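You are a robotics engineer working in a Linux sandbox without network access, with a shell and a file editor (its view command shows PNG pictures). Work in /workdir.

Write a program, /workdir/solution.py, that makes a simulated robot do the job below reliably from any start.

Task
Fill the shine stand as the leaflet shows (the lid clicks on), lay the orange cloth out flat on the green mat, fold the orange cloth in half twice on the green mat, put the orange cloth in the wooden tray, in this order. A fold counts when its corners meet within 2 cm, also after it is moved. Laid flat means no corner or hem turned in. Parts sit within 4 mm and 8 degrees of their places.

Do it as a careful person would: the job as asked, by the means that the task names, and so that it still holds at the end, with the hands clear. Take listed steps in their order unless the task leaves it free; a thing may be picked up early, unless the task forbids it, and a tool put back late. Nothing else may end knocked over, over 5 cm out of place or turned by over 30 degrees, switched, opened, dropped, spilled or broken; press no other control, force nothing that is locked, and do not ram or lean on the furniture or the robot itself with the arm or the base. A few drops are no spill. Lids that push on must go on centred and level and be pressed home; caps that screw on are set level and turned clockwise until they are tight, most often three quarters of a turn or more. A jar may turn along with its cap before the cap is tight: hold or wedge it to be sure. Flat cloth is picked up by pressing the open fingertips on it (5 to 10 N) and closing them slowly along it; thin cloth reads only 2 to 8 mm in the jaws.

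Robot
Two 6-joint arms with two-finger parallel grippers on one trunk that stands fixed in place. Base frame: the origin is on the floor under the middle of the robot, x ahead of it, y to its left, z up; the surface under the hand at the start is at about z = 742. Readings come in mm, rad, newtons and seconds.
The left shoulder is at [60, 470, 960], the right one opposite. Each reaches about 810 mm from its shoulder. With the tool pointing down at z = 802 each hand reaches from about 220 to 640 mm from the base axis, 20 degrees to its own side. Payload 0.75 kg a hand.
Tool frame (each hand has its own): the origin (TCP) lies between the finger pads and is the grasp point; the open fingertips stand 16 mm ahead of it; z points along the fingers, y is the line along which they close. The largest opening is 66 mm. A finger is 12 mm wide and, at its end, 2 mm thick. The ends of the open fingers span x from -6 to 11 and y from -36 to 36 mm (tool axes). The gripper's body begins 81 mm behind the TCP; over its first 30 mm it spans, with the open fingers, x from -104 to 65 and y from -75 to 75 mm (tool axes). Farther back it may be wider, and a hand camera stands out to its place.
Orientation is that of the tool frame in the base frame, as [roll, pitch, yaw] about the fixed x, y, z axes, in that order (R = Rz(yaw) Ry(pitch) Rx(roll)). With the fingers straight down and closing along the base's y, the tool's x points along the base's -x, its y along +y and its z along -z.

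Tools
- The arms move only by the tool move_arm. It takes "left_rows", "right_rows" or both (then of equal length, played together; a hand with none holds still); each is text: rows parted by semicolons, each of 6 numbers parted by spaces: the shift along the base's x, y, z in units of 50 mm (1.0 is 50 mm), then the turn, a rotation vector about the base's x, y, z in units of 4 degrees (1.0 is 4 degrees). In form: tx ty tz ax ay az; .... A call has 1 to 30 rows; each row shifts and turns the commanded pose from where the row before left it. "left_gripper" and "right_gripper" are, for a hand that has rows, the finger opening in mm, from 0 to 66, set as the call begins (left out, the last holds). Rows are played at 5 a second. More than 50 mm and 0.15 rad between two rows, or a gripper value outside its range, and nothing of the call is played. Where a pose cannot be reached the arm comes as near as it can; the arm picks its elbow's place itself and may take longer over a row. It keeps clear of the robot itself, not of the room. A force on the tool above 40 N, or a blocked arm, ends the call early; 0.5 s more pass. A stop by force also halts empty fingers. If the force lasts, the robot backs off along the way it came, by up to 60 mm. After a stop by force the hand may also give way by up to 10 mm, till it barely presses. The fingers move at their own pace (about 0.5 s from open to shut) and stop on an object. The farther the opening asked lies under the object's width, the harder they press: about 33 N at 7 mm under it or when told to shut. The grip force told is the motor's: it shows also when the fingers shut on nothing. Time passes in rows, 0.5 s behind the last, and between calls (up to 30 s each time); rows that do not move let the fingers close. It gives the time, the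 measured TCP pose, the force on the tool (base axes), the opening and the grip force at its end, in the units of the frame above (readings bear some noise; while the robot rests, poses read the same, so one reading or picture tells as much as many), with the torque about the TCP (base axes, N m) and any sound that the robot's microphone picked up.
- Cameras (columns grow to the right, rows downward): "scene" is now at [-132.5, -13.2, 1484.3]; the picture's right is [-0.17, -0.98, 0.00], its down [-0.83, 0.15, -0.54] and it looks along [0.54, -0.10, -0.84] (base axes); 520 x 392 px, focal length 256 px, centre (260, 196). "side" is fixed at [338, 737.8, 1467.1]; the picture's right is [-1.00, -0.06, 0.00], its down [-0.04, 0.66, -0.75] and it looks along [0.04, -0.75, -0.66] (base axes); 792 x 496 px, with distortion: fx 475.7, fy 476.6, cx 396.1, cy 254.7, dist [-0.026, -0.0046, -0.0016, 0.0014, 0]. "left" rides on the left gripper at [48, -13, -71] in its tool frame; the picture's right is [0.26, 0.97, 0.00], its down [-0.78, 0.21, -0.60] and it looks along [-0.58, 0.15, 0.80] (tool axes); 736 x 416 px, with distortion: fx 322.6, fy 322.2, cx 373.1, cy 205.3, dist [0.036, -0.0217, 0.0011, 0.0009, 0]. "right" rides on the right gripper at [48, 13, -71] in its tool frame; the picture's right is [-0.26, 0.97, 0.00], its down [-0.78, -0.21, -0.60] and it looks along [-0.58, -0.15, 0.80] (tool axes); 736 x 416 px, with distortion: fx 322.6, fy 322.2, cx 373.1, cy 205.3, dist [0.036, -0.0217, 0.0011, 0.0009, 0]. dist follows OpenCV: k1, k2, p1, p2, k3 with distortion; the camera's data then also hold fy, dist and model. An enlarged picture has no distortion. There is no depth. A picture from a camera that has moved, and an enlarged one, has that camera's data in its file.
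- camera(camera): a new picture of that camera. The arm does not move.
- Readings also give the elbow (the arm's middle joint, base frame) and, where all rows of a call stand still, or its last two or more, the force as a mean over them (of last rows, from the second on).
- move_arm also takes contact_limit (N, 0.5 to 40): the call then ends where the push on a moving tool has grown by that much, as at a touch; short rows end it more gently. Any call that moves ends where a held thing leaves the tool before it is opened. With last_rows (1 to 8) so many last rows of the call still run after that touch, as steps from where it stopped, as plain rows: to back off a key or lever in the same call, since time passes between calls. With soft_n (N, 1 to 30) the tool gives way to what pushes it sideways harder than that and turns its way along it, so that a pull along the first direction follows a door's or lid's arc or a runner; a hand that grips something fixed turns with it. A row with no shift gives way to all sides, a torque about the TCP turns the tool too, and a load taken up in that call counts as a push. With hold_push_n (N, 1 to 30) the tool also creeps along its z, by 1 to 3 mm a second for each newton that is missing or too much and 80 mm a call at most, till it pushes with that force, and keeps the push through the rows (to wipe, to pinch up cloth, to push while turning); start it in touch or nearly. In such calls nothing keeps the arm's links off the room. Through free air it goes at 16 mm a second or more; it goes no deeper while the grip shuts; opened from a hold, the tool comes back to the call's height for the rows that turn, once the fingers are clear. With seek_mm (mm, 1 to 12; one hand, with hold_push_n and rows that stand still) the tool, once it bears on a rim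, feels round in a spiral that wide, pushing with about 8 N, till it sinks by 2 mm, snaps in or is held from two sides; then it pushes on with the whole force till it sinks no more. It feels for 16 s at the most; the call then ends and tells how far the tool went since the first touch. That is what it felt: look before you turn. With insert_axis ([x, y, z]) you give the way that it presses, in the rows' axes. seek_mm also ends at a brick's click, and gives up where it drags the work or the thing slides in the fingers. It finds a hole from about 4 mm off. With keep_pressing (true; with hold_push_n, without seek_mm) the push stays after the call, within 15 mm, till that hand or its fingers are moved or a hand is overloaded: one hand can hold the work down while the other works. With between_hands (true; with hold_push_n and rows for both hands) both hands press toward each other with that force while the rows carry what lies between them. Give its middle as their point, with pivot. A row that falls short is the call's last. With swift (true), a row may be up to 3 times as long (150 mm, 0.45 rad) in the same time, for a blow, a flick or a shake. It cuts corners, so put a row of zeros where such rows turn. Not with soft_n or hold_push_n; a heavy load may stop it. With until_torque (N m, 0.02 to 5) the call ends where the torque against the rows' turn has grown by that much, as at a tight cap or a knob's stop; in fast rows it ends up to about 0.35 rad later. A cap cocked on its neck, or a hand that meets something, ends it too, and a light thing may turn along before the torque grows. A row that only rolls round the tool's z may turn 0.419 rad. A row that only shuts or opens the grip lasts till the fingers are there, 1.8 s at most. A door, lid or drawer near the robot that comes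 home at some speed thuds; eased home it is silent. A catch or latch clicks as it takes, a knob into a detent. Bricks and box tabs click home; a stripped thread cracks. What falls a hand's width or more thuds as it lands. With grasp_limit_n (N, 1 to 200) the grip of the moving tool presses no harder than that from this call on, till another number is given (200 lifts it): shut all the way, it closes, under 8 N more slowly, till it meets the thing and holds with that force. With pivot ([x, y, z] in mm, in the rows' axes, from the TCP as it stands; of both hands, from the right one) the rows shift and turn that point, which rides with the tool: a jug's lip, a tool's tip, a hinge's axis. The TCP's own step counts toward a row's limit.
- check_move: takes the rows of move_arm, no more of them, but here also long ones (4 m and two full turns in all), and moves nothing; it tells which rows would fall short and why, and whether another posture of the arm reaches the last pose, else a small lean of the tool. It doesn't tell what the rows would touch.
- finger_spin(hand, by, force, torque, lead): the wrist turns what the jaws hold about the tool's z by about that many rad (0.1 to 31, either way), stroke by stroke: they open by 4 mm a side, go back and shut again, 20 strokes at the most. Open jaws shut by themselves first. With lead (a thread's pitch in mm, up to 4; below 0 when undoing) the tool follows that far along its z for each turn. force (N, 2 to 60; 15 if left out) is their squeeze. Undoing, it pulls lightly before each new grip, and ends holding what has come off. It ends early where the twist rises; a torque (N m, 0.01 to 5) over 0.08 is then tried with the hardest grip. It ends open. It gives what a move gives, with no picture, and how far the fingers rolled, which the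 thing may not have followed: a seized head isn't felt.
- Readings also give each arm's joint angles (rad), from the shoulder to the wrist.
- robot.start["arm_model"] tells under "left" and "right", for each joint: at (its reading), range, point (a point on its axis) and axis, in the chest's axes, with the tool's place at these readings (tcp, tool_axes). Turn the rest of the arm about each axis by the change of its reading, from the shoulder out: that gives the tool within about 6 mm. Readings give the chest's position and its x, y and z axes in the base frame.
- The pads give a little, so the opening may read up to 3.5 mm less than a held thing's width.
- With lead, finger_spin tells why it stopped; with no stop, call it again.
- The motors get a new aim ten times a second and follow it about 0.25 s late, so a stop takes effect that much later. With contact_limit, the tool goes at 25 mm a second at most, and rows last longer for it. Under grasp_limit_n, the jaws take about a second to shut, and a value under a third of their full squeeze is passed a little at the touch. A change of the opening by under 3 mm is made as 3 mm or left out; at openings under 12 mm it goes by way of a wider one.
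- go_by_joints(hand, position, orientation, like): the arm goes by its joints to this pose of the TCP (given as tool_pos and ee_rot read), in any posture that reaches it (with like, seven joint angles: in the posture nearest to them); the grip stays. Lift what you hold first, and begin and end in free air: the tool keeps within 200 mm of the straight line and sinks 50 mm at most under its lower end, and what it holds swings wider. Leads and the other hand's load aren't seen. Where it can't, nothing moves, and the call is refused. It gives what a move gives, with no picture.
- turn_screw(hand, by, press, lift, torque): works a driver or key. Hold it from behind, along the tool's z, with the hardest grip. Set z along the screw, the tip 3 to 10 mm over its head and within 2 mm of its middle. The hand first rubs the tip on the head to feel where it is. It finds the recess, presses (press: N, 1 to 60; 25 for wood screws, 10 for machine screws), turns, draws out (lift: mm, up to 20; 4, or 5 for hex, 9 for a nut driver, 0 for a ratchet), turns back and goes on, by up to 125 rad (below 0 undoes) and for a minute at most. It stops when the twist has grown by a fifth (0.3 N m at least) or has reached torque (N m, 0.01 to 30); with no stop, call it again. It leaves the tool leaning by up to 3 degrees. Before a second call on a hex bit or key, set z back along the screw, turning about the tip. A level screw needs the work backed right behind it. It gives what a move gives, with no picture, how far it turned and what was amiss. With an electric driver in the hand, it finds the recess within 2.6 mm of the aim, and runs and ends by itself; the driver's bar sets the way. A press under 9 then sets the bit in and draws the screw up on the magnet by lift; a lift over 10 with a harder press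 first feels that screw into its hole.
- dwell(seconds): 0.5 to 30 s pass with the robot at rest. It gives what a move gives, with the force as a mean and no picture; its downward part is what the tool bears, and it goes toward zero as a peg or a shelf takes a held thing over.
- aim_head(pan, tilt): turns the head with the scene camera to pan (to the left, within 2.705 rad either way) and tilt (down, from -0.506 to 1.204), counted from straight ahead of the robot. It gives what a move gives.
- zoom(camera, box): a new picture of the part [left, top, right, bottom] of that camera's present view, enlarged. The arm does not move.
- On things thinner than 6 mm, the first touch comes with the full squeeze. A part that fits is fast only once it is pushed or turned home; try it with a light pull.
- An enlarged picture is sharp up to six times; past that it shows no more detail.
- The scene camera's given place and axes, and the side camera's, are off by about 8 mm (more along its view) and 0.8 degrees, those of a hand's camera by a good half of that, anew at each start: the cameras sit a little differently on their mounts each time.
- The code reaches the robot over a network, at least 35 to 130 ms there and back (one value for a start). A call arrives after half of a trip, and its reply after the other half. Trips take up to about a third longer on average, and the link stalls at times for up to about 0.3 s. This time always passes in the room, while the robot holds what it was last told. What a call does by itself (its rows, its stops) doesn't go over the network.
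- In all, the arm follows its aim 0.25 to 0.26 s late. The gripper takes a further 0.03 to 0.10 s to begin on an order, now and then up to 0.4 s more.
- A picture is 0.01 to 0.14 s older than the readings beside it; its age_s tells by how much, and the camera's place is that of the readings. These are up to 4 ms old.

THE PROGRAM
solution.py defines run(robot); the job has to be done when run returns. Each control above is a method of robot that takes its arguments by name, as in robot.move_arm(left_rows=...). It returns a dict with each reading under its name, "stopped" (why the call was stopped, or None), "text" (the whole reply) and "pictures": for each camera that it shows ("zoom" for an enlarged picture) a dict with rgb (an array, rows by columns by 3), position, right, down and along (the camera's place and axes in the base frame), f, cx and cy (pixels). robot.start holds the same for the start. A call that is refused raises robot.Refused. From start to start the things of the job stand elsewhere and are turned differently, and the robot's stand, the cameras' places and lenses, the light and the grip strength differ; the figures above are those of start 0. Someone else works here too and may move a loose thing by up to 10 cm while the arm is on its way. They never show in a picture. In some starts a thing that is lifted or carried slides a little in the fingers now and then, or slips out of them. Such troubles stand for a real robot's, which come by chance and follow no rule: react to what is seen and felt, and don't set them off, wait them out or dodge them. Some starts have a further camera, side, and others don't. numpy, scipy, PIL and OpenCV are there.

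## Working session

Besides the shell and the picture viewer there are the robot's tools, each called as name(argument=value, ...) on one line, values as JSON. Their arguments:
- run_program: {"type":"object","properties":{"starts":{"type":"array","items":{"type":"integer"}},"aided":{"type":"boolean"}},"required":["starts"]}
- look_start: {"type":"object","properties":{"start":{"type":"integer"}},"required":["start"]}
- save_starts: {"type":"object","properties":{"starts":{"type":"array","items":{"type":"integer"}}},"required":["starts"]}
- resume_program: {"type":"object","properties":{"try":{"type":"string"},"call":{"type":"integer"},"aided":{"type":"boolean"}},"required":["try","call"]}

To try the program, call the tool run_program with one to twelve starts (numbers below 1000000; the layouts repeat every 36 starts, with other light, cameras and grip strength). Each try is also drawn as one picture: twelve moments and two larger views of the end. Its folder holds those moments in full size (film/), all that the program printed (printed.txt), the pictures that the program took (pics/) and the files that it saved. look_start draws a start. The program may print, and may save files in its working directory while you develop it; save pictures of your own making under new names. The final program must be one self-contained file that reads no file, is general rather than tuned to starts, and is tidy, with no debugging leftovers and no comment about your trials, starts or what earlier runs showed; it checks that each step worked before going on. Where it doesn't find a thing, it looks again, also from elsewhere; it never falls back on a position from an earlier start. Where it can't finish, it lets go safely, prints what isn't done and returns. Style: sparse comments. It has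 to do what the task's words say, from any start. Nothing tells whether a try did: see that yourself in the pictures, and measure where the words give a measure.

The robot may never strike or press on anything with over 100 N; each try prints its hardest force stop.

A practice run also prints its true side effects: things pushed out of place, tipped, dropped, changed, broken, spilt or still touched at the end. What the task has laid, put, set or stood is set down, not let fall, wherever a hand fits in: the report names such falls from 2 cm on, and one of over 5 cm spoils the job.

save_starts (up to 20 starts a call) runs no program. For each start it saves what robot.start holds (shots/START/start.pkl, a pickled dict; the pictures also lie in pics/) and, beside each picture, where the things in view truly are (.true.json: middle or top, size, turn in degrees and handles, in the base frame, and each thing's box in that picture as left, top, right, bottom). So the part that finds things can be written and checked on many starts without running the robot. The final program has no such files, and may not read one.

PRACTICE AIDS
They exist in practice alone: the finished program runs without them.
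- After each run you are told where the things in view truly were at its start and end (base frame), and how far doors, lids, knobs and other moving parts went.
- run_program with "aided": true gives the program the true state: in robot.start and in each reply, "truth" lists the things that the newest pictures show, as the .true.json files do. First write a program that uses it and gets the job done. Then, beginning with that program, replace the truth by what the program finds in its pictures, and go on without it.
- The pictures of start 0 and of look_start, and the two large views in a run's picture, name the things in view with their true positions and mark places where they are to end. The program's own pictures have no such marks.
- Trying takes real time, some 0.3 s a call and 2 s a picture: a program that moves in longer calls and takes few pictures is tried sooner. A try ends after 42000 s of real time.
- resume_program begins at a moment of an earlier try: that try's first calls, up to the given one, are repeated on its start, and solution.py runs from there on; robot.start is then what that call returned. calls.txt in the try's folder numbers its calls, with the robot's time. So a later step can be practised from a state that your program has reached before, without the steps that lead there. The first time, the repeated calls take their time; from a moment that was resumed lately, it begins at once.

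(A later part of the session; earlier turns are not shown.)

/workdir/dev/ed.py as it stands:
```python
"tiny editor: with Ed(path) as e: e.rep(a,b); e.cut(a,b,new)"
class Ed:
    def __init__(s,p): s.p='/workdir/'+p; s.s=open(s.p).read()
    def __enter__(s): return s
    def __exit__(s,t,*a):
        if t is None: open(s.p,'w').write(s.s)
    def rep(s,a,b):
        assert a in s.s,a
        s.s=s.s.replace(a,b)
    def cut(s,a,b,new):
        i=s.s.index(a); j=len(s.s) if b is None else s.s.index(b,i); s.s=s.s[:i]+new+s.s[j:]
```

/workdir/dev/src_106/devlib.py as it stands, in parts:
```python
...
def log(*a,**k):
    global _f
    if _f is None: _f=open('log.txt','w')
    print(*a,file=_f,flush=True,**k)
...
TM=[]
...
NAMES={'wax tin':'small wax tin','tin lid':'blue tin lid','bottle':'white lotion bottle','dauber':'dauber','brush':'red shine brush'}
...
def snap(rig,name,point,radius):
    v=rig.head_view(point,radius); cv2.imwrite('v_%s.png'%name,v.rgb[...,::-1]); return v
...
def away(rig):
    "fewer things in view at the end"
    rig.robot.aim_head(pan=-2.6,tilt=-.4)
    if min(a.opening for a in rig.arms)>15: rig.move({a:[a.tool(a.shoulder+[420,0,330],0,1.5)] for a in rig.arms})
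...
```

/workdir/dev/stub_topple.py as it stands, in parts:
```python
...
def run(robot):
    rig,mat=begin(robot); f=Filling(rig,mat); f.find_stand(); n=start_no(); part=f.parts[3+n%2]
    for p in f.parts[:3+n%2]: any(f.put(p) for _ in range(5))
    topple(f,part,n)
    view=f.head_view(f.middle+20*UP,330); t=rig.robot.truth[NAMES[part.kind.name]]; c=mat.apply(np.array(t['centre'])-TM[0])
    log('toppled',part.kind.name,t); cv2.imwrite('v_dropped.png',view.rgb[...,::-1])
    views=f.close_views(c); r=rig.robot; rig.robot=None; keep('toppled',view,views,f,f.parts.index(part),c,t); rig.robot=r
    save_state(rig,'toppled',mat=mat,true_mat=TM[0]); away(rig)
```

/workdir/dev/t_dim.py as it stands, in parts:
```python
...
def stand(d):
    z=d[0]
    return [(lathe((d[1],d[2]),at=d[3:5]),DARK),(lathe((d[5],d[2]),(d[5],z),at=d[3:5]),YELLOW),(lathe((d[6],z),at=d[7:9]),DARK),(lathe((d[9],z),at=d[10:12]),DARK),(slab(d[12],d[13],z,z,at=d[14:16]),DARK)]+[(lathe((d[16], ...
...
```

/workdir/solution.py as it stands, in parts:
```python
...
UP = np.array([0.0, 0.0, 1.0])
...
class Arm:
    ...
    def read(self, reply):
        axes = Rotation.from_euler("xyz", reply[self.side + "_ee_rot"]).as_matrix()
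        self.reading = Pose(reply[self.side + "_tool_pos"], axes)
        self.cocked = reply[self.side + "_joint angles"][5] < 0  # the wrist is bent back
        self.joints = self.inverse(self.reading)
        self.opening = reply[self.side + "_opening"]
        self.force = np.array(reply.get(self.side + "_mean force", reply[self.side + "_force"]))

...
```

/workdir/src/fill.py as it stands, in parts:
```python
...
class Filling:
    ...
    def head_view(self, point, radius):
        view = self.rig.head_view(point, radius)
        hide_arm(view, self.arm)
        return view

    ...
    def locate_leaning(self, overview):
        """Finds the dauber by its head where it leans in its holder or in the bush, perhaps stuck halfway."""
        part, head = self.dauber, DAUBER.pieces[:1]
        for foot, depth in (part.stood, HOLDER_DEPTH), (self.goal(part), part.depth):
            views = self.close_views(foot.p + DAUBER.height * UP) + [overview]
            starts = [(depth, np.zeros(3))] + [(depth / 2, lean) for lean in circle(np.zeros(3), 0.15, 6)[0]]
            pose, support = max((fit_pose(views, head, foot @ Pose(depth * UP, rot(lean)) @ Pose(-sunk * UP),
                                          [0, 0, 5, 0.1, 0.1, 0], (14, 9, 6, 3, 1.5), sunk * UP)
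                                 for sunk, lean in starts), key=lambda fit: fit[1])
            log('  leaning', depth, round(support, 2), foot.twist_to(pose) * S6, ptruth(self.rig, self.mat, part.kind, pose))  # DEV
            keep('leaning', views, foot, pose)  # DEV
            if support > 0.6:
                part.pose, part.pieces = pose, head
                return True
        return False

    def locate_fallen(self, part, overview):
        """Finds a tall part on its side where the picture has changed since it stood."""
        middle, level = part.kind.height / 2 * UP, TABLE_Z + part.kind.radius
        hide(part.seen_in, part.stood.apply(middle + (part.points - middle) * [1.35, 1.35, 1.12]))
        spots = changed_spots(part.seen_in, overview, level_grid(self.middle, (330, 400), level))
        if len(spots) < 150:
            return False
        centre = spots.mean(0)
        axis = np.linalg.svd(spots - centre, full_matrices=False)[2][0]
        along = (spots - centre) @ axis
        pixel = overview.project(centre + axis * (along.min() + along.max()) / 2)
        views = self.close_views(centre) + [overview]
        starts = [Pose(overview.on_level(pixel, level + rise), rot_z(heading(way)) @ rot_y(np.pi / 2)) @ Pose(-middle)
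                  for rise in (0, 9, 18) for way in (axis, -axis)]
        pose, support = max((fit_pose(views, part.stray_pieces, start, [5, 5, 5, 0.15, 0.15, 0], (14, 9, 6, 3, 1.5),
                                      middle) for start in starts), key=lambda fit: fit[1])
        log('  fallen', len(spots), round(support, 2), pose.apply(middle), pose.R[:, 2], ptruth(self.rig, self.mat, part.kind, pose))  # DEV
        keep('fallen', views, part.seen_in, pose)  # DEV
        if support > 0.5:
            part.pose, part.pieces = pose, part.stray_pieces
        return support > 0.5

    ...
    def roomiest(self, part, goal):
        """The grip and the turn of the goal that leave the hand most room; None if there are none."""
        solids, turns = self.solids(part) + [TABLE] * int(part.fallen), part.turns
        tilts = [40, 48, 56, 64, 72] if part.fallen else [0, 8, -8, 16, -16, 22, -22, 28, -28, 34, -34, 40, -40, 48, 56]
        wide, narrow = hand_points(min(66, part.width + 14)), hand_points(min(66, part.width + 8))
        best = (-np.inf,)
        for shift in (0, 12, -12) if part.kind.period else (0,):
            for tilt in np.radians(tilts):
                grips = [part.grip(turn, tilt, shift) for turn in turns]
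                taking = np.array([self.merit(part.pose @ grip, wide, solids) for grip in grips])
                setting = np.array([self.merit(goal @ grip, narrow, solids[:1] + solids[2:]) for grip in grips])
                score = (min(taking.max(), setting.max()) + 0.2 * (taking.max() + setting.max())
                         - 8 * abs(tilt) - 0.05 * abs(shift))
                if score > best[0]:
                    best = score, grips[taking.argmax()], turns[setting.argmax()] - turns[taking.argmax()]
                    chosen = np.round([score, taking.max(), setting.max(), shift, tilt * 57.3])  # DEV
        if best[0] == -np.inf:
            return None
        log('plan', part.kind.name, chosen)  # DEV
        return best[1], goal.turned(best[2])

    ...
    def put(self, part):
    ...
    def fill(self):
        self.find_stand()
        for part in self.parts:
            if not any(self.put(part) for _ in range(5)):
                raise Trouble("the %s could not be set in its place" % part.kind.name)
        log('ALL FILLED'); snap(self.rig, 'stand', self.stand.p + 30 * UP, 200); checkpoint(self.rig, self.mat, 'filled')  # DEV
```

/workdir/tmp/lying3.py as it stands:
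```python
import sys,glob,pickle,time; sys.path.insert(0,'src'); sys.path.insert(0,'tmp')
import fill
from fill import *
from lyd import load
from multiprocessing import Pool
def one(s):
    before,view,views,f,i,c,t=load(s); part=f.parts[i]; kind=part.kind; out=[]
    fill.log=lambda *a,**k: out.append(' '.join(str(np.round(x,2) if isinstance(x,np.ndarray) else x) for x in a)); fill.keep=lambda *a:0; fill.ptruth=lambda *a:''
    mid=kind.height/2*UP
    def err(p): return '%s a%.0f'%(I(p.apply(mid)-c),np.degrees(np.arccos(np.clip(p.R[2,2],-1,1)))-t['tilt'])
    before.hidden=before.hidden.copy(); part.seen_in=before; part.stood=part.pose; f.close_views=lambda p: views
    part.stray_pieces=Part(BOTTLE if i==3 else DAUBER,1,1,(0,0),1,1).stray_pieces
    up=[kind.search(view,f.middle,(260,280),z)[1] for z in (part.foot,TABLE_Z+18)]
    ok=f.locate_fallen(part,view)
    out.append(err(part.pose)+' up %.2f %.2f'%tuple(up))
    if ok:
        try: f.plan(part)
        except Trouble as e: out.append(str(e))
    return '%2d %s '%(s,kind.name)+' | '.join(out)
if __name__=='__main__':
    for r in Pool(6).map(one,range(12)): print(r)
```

```bash
cd /workdir && PYTHONPATH=dev python3 - <<'EOF'
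from ed import Ed
with Ed('src/fill.py') as e:
    e.rep('''        tilts = [40, 48, 56, 64, 72] if part.fallen else [0, 8, -8, 16, -16, 22, -22, 28, -28, 34, -34, 40, -40, 48, 56]
''','''        tilts = np.r_[40:89:8, -80:-39:8] if part.fallen else [0, 8, -8, 16, -16, 22, -22, 28, -28, 34, -34, 40, -40, 48, 56]
''')
    e.rep("support > 0.5:\n            part.pose, part.pieces = pose, part.stray_pieces\n        return support > 0.5","support > 0.6:\n            part.pose, part.pieces = pose, part.stray_pieces\n        return support > 0.6")
EOF
python3 tmp/lying3.py
```

```text
 0 bottle   fallen 802 0.9 [391.4 231.2 756. ] [-0.8 -0.6  0. ]  | [-1,-1,0] a-1 up 0.00 0.16 | plan bottle [ 4.  8.  8.  0. 48.] | lean 0
 1 dauber   fallen 513 0.93 [309.5 177.5 749.7] [-1.  -0.1  0.1]  | [-1,1,0] a-1 up 0.00 0.00 | plan dauber [ -1.   9.   6.   0. -72.] | lean 0
 2 bottle   fallen 877 0.76 [407.7 216.2 755.4] [ 0.1 -1.  -0. ]  | [0,0,0] a-1 up 0.00 0.19 | plan bottle [ 1.  6.  7.  0. 56.] | lean 0
 3 dauber   fallen 664 0.87 [464.2 230.2 764.2] [-0.9  0.3 -0.2]  | [0,1,0] a0 up 0.00 0.00 | plan dauber [ -8.   1.   5.   0. -72.] | lean 0
 4 bottle   fallen 1194 0.97 [468.3 230.3 773.5] [-0.6  0.8 -0. ]  | [0,0,0] a0 up 0.34 0.29 | plan bottle [-18.  -6.   0.   0.  72.] | lean 0
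 5 dauber   fallen 685 0.75 [465.2 341.  751.6] [0.9 0.4 0.1]  | [2,0,2] a0 up 0.00 0.00 | plan dauber [-10.  -0.   2.   0.  72.] | lean 0
 6 bottle   fallen 1138 0.7 [508.4 219.3 781.4] [0.8 0.5 0.3]  | [0,0,0] a-2 up 0.29 0.25 | plan bottle [-6.  2.  5.  0. 64.] | lean 0
 7 dauber   fallen 512 0.87 [318.7 253.9 749.4] [-1.  -0.   0.1]  | [0,1,-1] a-1 up 0.00 0.00 | plan dauber [ -1.   6.   7.   0. -64.] | lean 0
 8 bottle   fallen 923 0.82 [462.7  62.9 773.6] [-0.2 -1.  -0. ]  | [0,0,1] a1 up 0.00 0.27 | plan bottle [-4.  6.  3.  0. 64.] | lean 0
 9 dauber   fallen 492 0.89 [355.6 251.  749.4] [-0.9 -0.4  0.1]  | [0,0,-1] a-3 up 0.00 0.00 | plan dauber [  1.   6.   9.   0. -56.] | lean 0
10 bottle   fallen 1035 0.74 [483.  169.9 773.7] [ 0.3 -1.   0. ]  | [1,0,0] a-1 up 0.00 0.18 | plan bottle [-7.  0.  5.  0. 64.] | lean 0
11 dauber   fallen 759 0.9 [435.9 268.2 761.1] [ 0.6 -0.7  0.3]  | [1,0,0] a-0 up 0.00 0.00 | plan dauber [-6.  0.  7.  0. 56.] | lean 0
```

```bash
cd /workdir && PYTHONPATH=dev python3 - <<'EOF'
from ed import Ed
with Ed('src/fill.py') as e:
    e.rep('''        best = (-np.inf,)
        for shift in (0, 12''','''        best = (-25 if part.fallen else -np.inf,)
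        for shift in (0, 12''')
    e.rep('''        if best[0] == -np.inf:
            return None''','''        if len(best) == 1:
            return None''')
s=open('dev/stub_topple.py').read()
a=s.index("    view=f.head_view(f.middle+20*UP,330)")
s=s[:a]+'''    view=f.head_view(f.middle+20*UP,330); t=rig.robot.truth[NAMES[part.kind.name]]
    log('TOPPLED',part.kind.name,t['centre'],t['tilt']); cv2.imwrite('v_dropped.png',view.rgb[...,::-1])
    try: log('RESULT',any(f.put(part) for _ in range(5)))
    except Trouble as e: log('RESULT',e)
    snap(rig,'stand',f.stand.p+30*UP,260); t=rig.robot.truth.get(NAMES[part.kind.name])
    if t: log('RESULT end',np.array(t['centre'])-TM[0],t['tilt'])
    away(rig)
'''
open('dev/stub_topple2.py','w').write(s)
EOF
cp dev/stub_topple2.py solution.py
```

```text
(no output)
```

run_program(starts=[0,1,2,3,4,5,6,7,8,9,10,11], aided=true)

```text
start 0: the program ran to its end; ended at 221 s after 149 calls; force stops 0; side effects: none; picture: runs/112_start0/film.png
truly, at the start (base frame, mm): small wax tin middle [300.0, 303.0, 754.0], turned -103.0 degrees; white lotion bottle middle [324.0, 372.0, 775.0], turned -62.0 degrees; red shine brush middle [318.0, 179.0, 755.0], turned 57.0 degrees; dauber middle [405.0, 330.0, 797.0], turned -90.0 degrees; blue tin lid middle [480.0, 353.0, 745.0], turned -23.0 degrees; orange cloth middle [514.0, -100.0, 753.0], its own corners [[633.0, -42.0, 745.0], [636.0, -200.0, 743.0], [414.0, -211.0, 743.0], [396.0, 55.0, 743.0]], 52% lying open; green mat top [495.0, -100.0, 742.0], turned -90.0 degrees; wooden tray top [465.0, -450.0, 745.0], turned -90.0 degrees; steel shank middle [355.0, 450.0, 762.0], turned 0.0 degrees
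truly, at the end (base frame, mm): small wax tin middle [495.0, 276.0, 762.0], turned -41.0 degrees; white lotion bottle middle [497.0, 179.0, 783.0], turned -96.0 degrees; red shine brush middle [556.0, 251.0, 763.0], turned 90.0 degrees; dauber middle [405.0, 330.0, 797.0], turned -90.0 degrees; blue tin lid middle [495.0, 276.0, 774.0], turned -97.0 degrees; orange cloth middle [514.0, -100.0, 753.0], its own corners [[633.0, -42.0, 745.0], [636.0, -200.0, 743.0], [414.0, -211.0, 743.0], [396.0, 55.0, 743.0]], 52% lying open; wooden tray top [465.0, -450.0, 745.0], turned -90.0 degrees

start 1: the program ran to its end; ended at 198 s after 139 calls; force stops 0; side effects: none; picture: runs/112_start1/film.png
truly, at the start (base frame, mm): small wax tin middle [241.0, 160.0, 754.0], turned 138.0 degrees; white lotion bottle middle [260.0, 334.0, 775.0], turned 57.0 degrees; red shine brush middle [347.0, 161.0, 756.0], turned 128.0 degrees; dauber middle [355.0, 330.0, 797.0], turned -90.0 degrees; blue tin lid middle [252.0, 263.0, 745.0], turned 96.0 degrees; orange cloth middle [457.0, -59.0, 753.0], its own corners [[545.0, 43.0, 744.0], [607.0, -102.0, 743.0], [417.0, -199.0, 743.0], [280.0, 29.0, 743.0]], 52% lying open; green mat top [445.0, -100.0, 742.0], turned -90.0 degrees; wooden tray top [415.0, -450.0, 745.0], turned -90.0 degrees; cork filler middle [410.0, 450.0, 762.0], turned 0.0 degrees; steel shank middle [305.0, 450.0, 762.0], turned 0.0 degrees; dark heel lift middle [410.0, 541.0, 763.0], turned -90.0 degrees; steel toe plate middle [516.0, 538.0, 761.0], turned -90.0 degrees; pale heel lift middle [305.0, 541.0, 763.0], turned -90.0 degrees; pale heel lift middle [410.0, 636.0, 763.0], turned -90.0 degrees; ribbed top piece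 middle [515.0, 636.0, 763.0], turned -90.0 degrees; dark heel lift middle [305.0, 636.0, 763.0], turned -90.0 degrees
truly, at the end (base frame, mm): small wax tin middle [445.0, 276.0, 762.0], turned 128.0 degrees; white lotion bottle middle [445.0, 179.0, 783.0], turned 30.0 degrees; red shine brush middle [506.0, 251.0, 763.0], turned 90.0 degrees; dauber middle [245.0, 145.0, 750.0], turned 89.0 degrees; blue tin lid middle [445.0, 276.0, 774.0], turned 112.0 degrees; orange cloth middle [457.0, -59.0, 753.0], its own corners [[545.0, 43.0, 744.0], [607.0, -102.0, 743.0], [417.0, -199.0, 743.0], [280.0, 29.0, 743.0]], 52% lying open; green mat top [445.0, -100.0, 742.0], turned -90.0 degrees; wooden tray top [415.0, -450.0, 745.0], turned -90.0 degrees

start 2: the program ran to its end; ended at 196 s after 131 calls; force stops 0; side effects: none; picture: runs/112_start2/film.png
truly, at the start (base frame, mm): small wax tin middle [346.0, 220.0, 754.0], turned -91.0 degrees; white lotion bottle middle [277.0, 337.0, 775.0], turned 16.0 degrees; red shine brush middle [412.0, 205.0, 755.0], turned -93.0 degrees; dauber middle [405.0, 330.0, 797.0], turned -90.0 degrees; blue tin lid middle [487.0, 374.0, 745.0], turned 3.0 degrees; orange cloth middle [465.0, -57.0, 753.0], its own corners [[538.0, 55.0, 744.0], [622.0, -76.0, 743.0], [438.0, -206.0, 743.0], [276.0, 5.0, 743.0]], 52% lying open; green mat top [495.0, -100.0, 742.0], turned -90.0 degrees; wooden tray top [465.0, -450.0, 745.0], turned -90.0 degrees; steel shank middle [355.0, 450.0, 762.0], turned 0.0 degrees; cork filler middle [460.0, 450.0, 762.0], turned 0.0 degrees
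truly, at the end (base frame, mm): small wax tin middle [495.0, 276.0, 762.0], turned -78.0 degrees; white lotion bottle middle [495.0, 181.0, 783.0], turned 103.0 degrees; red shine brush middle [555.0, 251.0, 763.0], turned -90.0 degrees; dauber middle [405.0, 330.0, 797.0], turned -90.0 degrees; blue tin lid middle [495.0, 276.0, 774.0], turned -73.0 degrees; orange cloth middle [465.0, -57.0, 753.0], its own corners [[538.0, 55.0, 744.0], [622.0, -76.0, 743.0], [438.0, -206.0, 743.0], [276.0, 5.0, 743.0]], 52% lying open; green mat top [495.0, -100.0, 742.0], turned -90.0 degrees; wooden tray top [465.0, -450.0, 745.0], turned -90.0 degrees

start 3: the program ran to its end; ended at 244 s after 160 calls; force stops 0; side effects: none; picture: runs/112_start3/film.png
truly, at the start (base frame, mm): small wax tin middle [305.0, 183.0, 754.0], turned 148.0 degrees; white lotion bottle middle [502.0, 366.0, 775.0], turned 154.0 degrees; red shine brush middle [406.0, 233.0, 755.0], turned -81.0 degrees; dauber middle [405.0, 330.0, 797.0], turned -90.0 degrees; blue tin lid middle [332.0, 305.0, 745.0], turned -2.0 degrees; orange cloth middle [461.0, -102.0, 753.0], its own corners [[550.0, -2.0, 744.0], [613.0, -147.0, 743.0], [410.0, -242.0, 743.0], [287.0, -8.0, 743.0]], 52% lying open; green mat top [495.0, -100.0, 742.0], turned -90.0 degrees; wooden tray top [465.0, -450.0, 745.0], turned -90.0 degrees; steel shank middle [355.0, 450.0, 762.0], turned 0.0 degrees; cork filler middle [460.0, 450.0, 762.0], turned 0.0 degrees; pale heel lift middle [355.0, 541.0, 763.0], turned -90.0 degrees; dark heel lift middle [460.0, 541.0, 763.0], turned -90.0 degrees
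truly, at the end (base frame, mm): small wax tin middle [495.0, 276.0, 762.0], turned 176.0 degrees; white lotion bottle middle [496.0, 179.0, 783.0], turned 138.0 degrees; red shine brush middle [555.0, 251.0, 763.0], turned -90.0 degrees; dauber middle [557.0, 158.0, 801.0], turned 164.0 degrees; blue tin lid middle [495.0, 276.0, 774.0], turned -3.0 degrees; orange cloth middle [461.0, -102.0, 753.0], its own corners [[550.0, -2.0, 744.0], [613.0, -147.0, 743.0], [410.0, -242.0, 743.0], [287.0, -8.0, 743.0]], 52% lying open; green mat top [495.0, -100.0, 742.0], turned -90.0 degrees; wooden tray top [465.0, -450.0, 745.0], turned -90.0 degrees

start 4: the program ran to its end; ended at 217 s after 138 calls; force stops 0; side effects: none; picture: runs/112_start4/film.png
truly, at the start (base frame, mm): small wax tin middle [480.0, 358.0, 754.0], turned 55.0 degrees; white lotion bottle middle [297.0, 305.0, 775.0], turned -129.0 degrees; red shine brush middle [370.0, 193.0, 755.0], turned 87.0 degrees; dauber middle [405.0, 330.0, 797.0], turned -90.0 degrees; blue tin lid middle [298.0, 380.0, 745.0], turned 7.0 degrees; orange cloth middle [519.0, -73.0, 753.0], its own corners [[587.0, 42.0, 745.0], [676.0, -89.0, 743.0], [500.0, -219.0, 743.0], [331.0, -14.0, 743.0]], 52% lying open; green mat top [495.0, -100.0, 742.0], turned -90.0 degrees; wooden tray top [465.0, -450.0, 745.0], turned -90.0 degrees; cork filler middle [460.0, 450.0, 762.0], turned 0.0 degrees; steel shank middle [355.0, 450.0, 762.0], turned 0.0 degrees; dark heel lift middle [460.0, 541.0, 763.0], turned -90.0 degrees; pale heel lift middle [355.0, 541.0, 763.0], turned -90.0 degrees; steel toe plate middle [566.0, 538.0, 761.0], turned -90.0 degrees
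truly, at the end (base frame, mm): small wax tin middle [495.0, 276.0, 762.0], turned -53.0 degrees; white lotion bottle middle [497.0, 179.0, 783.0], turned -33.0 degrees; red shine brush middle [555.0, 251.0, 763.0], turned 90.0 degrees; dauber middle [405.0, 330.0, 797.0], turned -90.0 degrees; blue tin lid middle [495.0, 276.0, 774.0], turned -171.0 degrees; orange cloth middle [519.0, -73.0, 753.0], its own corners [[587.0, 42.0, 745.0], [676.0, -89.0, 743.0], [500.0, -219.0, 743.0], [331.0, -14.0, 743.0]], 52% lying open; green mat top [495.0, -100.0, 742.0], turned -90.0 degrees

start 5: the program ran to its end; ended at 251 s after 165 calls; force stops 0; side effects: none; picture: runs/112_start5/film.png
truly, at the start (base frame, mm): small wax tin middle [346.0, 110.0, 754.0], turned 154.0 degrees; white lotion bottle middle [350.0, 237.0, 775.0], turned -147.0 degrees; red shine brush middle [446.0, 107.0, 756.0], turned 115.0 degrees; dauber middle [455.0, 280.0, 797.0], turned -90.0 degrees; blue tin lid middle [590.0, 302.0, 745.0], turned -35.0 degrees; orange cloth middle [527.0, -128.0, 753.0], its own corners [[588.0, -11.0, 744.0], [685.0, -136.0, 743.0], [512.0, -275.0, 743.0], [336.0, -83.0, 743.0]], 51% lying open; green mat top [545.0, -150.0, 742.0], turned -90.0 degrees; wooden tray top [515.0, -500.0, 745.0], turned -90.0 degrees; steel shank middle [405.0, 400.0, 762.0], turned 0.0 degrees; cork filler middle [510.0, 400.0, 762.0], turned 0.0 degrees; pale heel lift middle [405.0, 491.0, 763.0], turned -90.0 degrees
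truly, at the end (base frame, mm): small wax tin middle [545.0, 225.0, 762.0], turned -174.0 degrees; white lotion bottle middle [545.0, 130.0, 783.0], turned -131.0 degrees; red shine brush middle [607.0, 199.0, 763.0], turned 90.0 degrees; dauber middle [482.0, 294.0, 750.0], turned -165.0 degrees; blue tin lid middle [545.0, 225.0, 774.0], turned 9.0 degrees; orange cloth middle [527.0, -128.0, 753.0], its own corners [[588.0, -11.0, 744.0], [685.0, -136.0, 743.0], [512.0, -275.0, 743.0], [336.0, -83.0, 743.0]], 51% lying open; green mat top [545.0, -150.0, 742.0], turned -90.0 degrees; wooden tray top [515.0, -500.0, 745.0], turned -90.0 degrees

start 6: the program ran to its end; ended at 203 s after 136 calls; force stops 0; side effects: none; picture: runs/112_start6/film.png
truly, at the start (base frame, mm): small wax tin middle [318.0, 138.0, 756.0], turned -92.0 degrees; white lotion bottle middle [314.0, 367.0, 775.0], turned -25.0 degrees; red shine brush middle [323.0, 255.0, 755.0], turned 140.0 degrees; dauber middle [405.0, 330.0, 797.0], turned -90.0 degrees; blue tin lid middle [543.0, 363.0, 745.0], turned -177.0 degrees; orange cloth middle [486.0, -140.0, 753.0], its own corners [[595.0, -63.0, 744.0], [622.0, -219.0, 743.0], [403.0, -266.0, 743.0], [335.0, -11.0, 743.0]], 52% lying open; green mat top [495.0, -100.0, 742.0], turned -90.0 degrees; wooden tray top [465.0, -450.0, 745.0], turned -90.0 degrees; steel shank middle [355.0, 450.0, 762.0], turned 0.0 degrees; cork filler middle [460.0, 450.0, 762.0], turned 0.0 degrees
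truly, at the end (base frame, mm): small wax tin middle [496.0, 275.0, 762.0], turned -99.0 degrees; white lotion bottle middle [495.0, 180.0, 783.0], turned 38.0 degrees; red shine brush middle [555.0, 251.0, 763.0], turned 90.0 degrees; dauber middle [405.0, 330.0, 797.0], turned -90.0 degrees; blue tin lid middle [496.0, 275.0, 774.0], turned -133.0 degrees; orange cloth middle [486.0, -140.0, 753.0], its own corners [[595.0, -63.0, 744.0], [622.0, -219.0, 743.0], [403.0, -266.0, 743.0], [335.0, -11.0, 743.0]], 52% lying open; green mat top [495.0, -100.0, 742.0], turned -90.0 degrees; wooden tray top [465.0, -450.0, 745.0], turned -90.0 degrees

start 7: the program ran to its end; ended at 258 s after 171 calls; force stops 0; side effects: none; picture: runs/112_start7/film.png
truly, at the start (base frame, mm): small wax tin middle [250.0, 124.0, 754.0], turned -81.0 degrees; white lotion bottle middle [274.0, 306.0, 775.0], turned 52.0 degrees; red shine brush middle [348.0, 125.0, 755.0], turned 99.0 degrees; dauber middle [355.0, 280.0, 797.0], turned -90.0 degrees; blue tin lid middle [246.0, 223.0, 745.0], turned 100.0 degrees; orange cloth middle [448.0, -109.0, 753.0], its own corners [[516.0, 4.0, 744.0], [603.0, -128.0, 743.0], [424.0, -259.0, 743.0], [261.0, -54.0, 743.0]], 51% lying open; green mat top [445.0, -150.0, 742.0], turned -90.0 degrees; wooden tray top [415.0, -500.0, 745.0], turned -90.0 degrees; cork filler middle [410.0, 400.0, 762.0], turned 0.0 degrees; steel shank middle [305.0, 400.0, 762.0], turned 0.0 degrees; dark heel lift middle [410.0, 491.0, 763.0], turned -90.0 degrees; pale heel lift middle [305.0, 491.0, 763.0], turned -90.0 degrees; steel toe plate middle [516.0, 488.0, 761.0], turned -90.0 degrees; pale heel lift middle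 [410.0, 586.0, 763.0], turned -90.0 degrees; dark heel lift middle [305.0, 586.0, 763.0], turned -90.0 degrees
truly, at the end (base frame, mm): small wax tin middle [446.0, 225.0, 762.0], turned -114.0 degrees; white lotion bottle middle [445.0, 131.0, 783.0], turned 37.0 degrees; red shine brush middle [505.0, 201.0, 763.0], turned 90.0 degrees; dauber middle [506.0, 109.0, 801.0], turned -64.0 degrees; blue tin lid middle [446.0, 225.0, 774.0], turned 129.0 degrees; orange cloth middle [448.0, -109.0, 753.0], its own corners [[516.0, 4.0, 744.0], [603.0, -128.0, 743.0], [424.0, -259.0, 743.0], [261.0, -54.0, 743.0]], 51% lying open; green mat top [445.0, -150.0, 742.0], turned -90.0 degrees; wooden tray top [415.0, -500.0, 745.0], turned -90.0 degrees

start 8: the program ran to its end; ended at 207 s after 136 calls; force stops 0; side effects: none; picture: runs/112_start8/film.png
truly, at the start (base frame, mm): small wax tin middle [295.0, 96.0, 754.0], turned 152.0 degrees; white lotion bottle middle [288.0, 283.0, 775.0], turned -95.0 degrees; red shine brush middle [386.0, 135.0, 755.0], turned 112.0 degrees; dauber middle [405.0, 230.0, 797.0], turned -90.0 degrees; blue tin lid middle [295.0, 210.0, 745.0], turned -87.0 degrees; orange cloth middle [543.0, -167.0, 753.0], its own corners [[643.0, -81.0, 744.0], [688.0, -232.0, 743.0], [471.0, -297.0, 743.0], [381.0, -54.0, 743.0]], 52% lying open; green mat top [495.0, -200.0, 742.0], turned -90.0 degrees; wooden tray top [465.0, -550.0, 745.0], turned -90.0 degrees; steel shank middle [355.0, 350.0, 762.0], turned 0.0 degrees; cork filler middle [460.0, 350.0, 762.0], turned 0.0 degrees; pale heel lift middle [355.0, 441.0, 763.0], turned -90.0 degrees
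truly, at the end (base frame, mm): small wax tin middle [495.0, 176.0, 762.0], turned 110.0 degrees; white lotion bottle middle [495.0, 80.0, 783.0], turned -135.0 degrees; red shine brush middle [556.0, 150.0, 763.0], turned 90.0 degrees; dauber middle [405.0, 230.0, 797.0], turned -90.0 degrees; blue tin lid middle [495.0, 176.0, 774.0], turned -177.0 degrees; orange cloth middle [543.0, -167.0, 753.0], its own corners [[643.0, -81.0, 744.0], [688.0, -232.0, 743.0], [471.0, -297.0, 743.0], [381.0, -54.0, 743.0]], 52% lying open; green mat top [495.0, -200.0, 742.0], turned -90.0 degrees; wooden tray top [465.0, -550.0, 745.0], turned -90.0 degrees

start 9: the program ran to its end; ended at 243 s after 161 calls; force stops 0; side effects: none; picture: runs/112_start9/film.png
truly, at the start (base frame, mm): small wax tin middle [344.0, 170.0, 754.0], turned -172.0 degrees; white lotion bottle middle [506.0, 380.0, 775.0], turned -176.0 degrees; red shine brush middle [409.0, 196.0, 755.0], turned -93.0 degrees; dauber middle [405.0, 330.0, 797.0], turned -90.0 degrees; blue tin lid middle [342.0, 270.0, 745.0], turned 82.0 degrees; orange cloth middle [488.0, -37.0, 753.0], its own corners [[560.0, 77.0, 744.0], [645.0, -59.0, 743.0], [465.0, -181.0, 743.0], [301.0, 25.0, 743.0]], 52% lying open; green mat top [495.0, -100.0, 742.0], turned -90.0 degrees; wooden tray top [465.0, -450.0, 745.0], turned -90.0 degrees; steel shank middle [355.0, 450.0, 762.0], turned 0.0 degrees; wooden tray middle [465.0, -450.0, 753.0], turned -90.0 degrees; cork filler middle [460.0, 450.0, 762.0], turned 0.0 degrees
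truly, at the end (base frame, mm): small wax tin middle [495.0, 276.0, 762.0], turned -171.0 degrees; white lotion bottle middle [497.0, 179.0, 783.0], turned 171.0 degrees; red shine brush middle [556.0, 249.0, 763.0], turned -90.0 degrees; dauber middle [557.0, 160.0, 801.0], turned 92.0 degrees; blue tin lid middle [495.0, 276.0, 774.0], turned -117.0 degrees; orange cloth middle [488.0, -37.0, 753.0], its own corners [[560.0, 77.0, 744.0], [645.0, -59.0, 743.0], [465.0, -181.0, 743.0], [301.0, 25.0, 743.0]], 52% lying open; green mat top [495.0, -100.0, 742.0], turned -90.0 degrees; wooden tray top [465.0, -450.0, 745.0], turned -90.0 degrees

start 10: the program ran to its end; ended at 217 s after 136 calls; force stops 0; side effects: none; picture: runs/112_start10/film.png
truly, at the start (base frame, mm): small wax tin middle [313.0, 166.0, 754.0], turned 143.0 degrees; white lotion bottle middle [367.0, 384.0, 775.0], turned 167.0 degrees; red shine brush middle [405.0, 229.0, 755.0], turned -80.0 degrees; dauber middle [405.0, 330.0, 797.0], turned -90.0 degrees; blue tin lid middle [320.0, 289.0, 745.0], turned -137.0 degrees; orange cloth middle [512.0, -76.0, 753.0], its own corners [[587.0, 34.0, 743.0], [668.0, -104.0, 743.0], [482.0, -224.0, 743.0], [328.0, -9.0, 745.0]], 52% lying open; green mat top [495.0, -100.0, 742.0], turned -90.0 degrees; wooden tray top [465.0, -450.0, 745.0], turned -90.0 degrees; steel shank middle [355.0, 450.0, 762.0], turned 0.0 degrees; cork filler middle [460.0, 450.0, 762.0], turned 0.0 degrees
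truly, at the end (base frame, mm): small wax tin middle [495.0, 275.0, 762.0], turned 140.0 degrees; white lotion bottle middle [496.0, 179.0, 783.0], turned -97.0 degrees; red shine brush middle [555.0, 251.0, 763.0], turned -90.0 degrees; dauber middle [405.0, 330.0, 797.0], turned -90.0 degrees; blue tin lid middle [495.0, 275.0, 774.0], turned -153.0 degrees; orange cloth middle [512.0, -76.0, 753.0], its own corners [[587.0, 34.0, 743.0], [668.0, -104.0, 743.0], [482.0, -224.0, 743.0], [328.0, -9.0, 745.0]], 52% lying open; wooden tray top [465.0, -450.0, 745.0], turned -90.0 degrees

start 11: the program ran to its end; ended at 232 s after 165 calls; force stops 0; side effects: sh dauber on the floor; picture: runs/112_start11/film.png
truly, at the start (base frame, mm): small wax tin middle [325.0, 147.0, 754.0], turned -152.0 degrees; white lotion bottle middle [306.0, 364.0, 775.0], turned -131.0 degrees; red shine brush middle [414.0, 207.0, 755.0], turned -83.0 degrees; dauber middle [405.0, 330.0, 797.0], turned -90.0 degrees; blue tin lid middle [334.0, 255.0, 745.0], turned 135.0 degrees; orange cloth middle [540.0, -94.0, 752.0], its own corners [[645.0, -12.0, 744.0], [682.0, -166.0, 743.0], [461.0, -225.0, 743.0], [384.0, 28.0, 743.0]], 53% lying open; green mat top [495.0, -100.0, 742.0], turned -90.0 degrees; wooden tray top [465.0, -450.0, 745.0], turned -90.0 degrees; steel shank middle [355.0, 450.0, 762.0], turned 0.0 degrees; cork filler middle [460.0, 450.0, 762.0], turned 0.0 degrees; pale heel lift middle [355.0, 541.0, 763.0], turned -90.0 degrees; dark heel lift middle [460.0, 541.0, 763.0], turned -90.0 degrees
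truly, at the end (base frame, mm): small wax tin middle [496.0, 275.0, 762.0], turned -137.0 degrees; white lotion bottle middle [497.0, 179.0, 783.0], turned -130.0 degrees; red shine brush middle [555.0, 251.0, 763.0], turned -90.0 degrees; dauber middle [79.0, 283.0, 10.0], turned -88.0 degrees; blue tin lid middle [496.0, 275.0, 774.0], turned 150.0 degrees; orange cloth middle [540.0, -94.0, 752.0], its own corners [[645.0, -12.0, 744.0], [682.0, -166.0, 743.0], [461.0, -225.0, 743.0], [384.0, 28.0, 743.0]], 53% lying open; green mat top [495.0, -100.0, 742.0], turned -90.0 degrees; wooden tray top [465.0, -450.0, 745.0], turned -90.0 degrees
```

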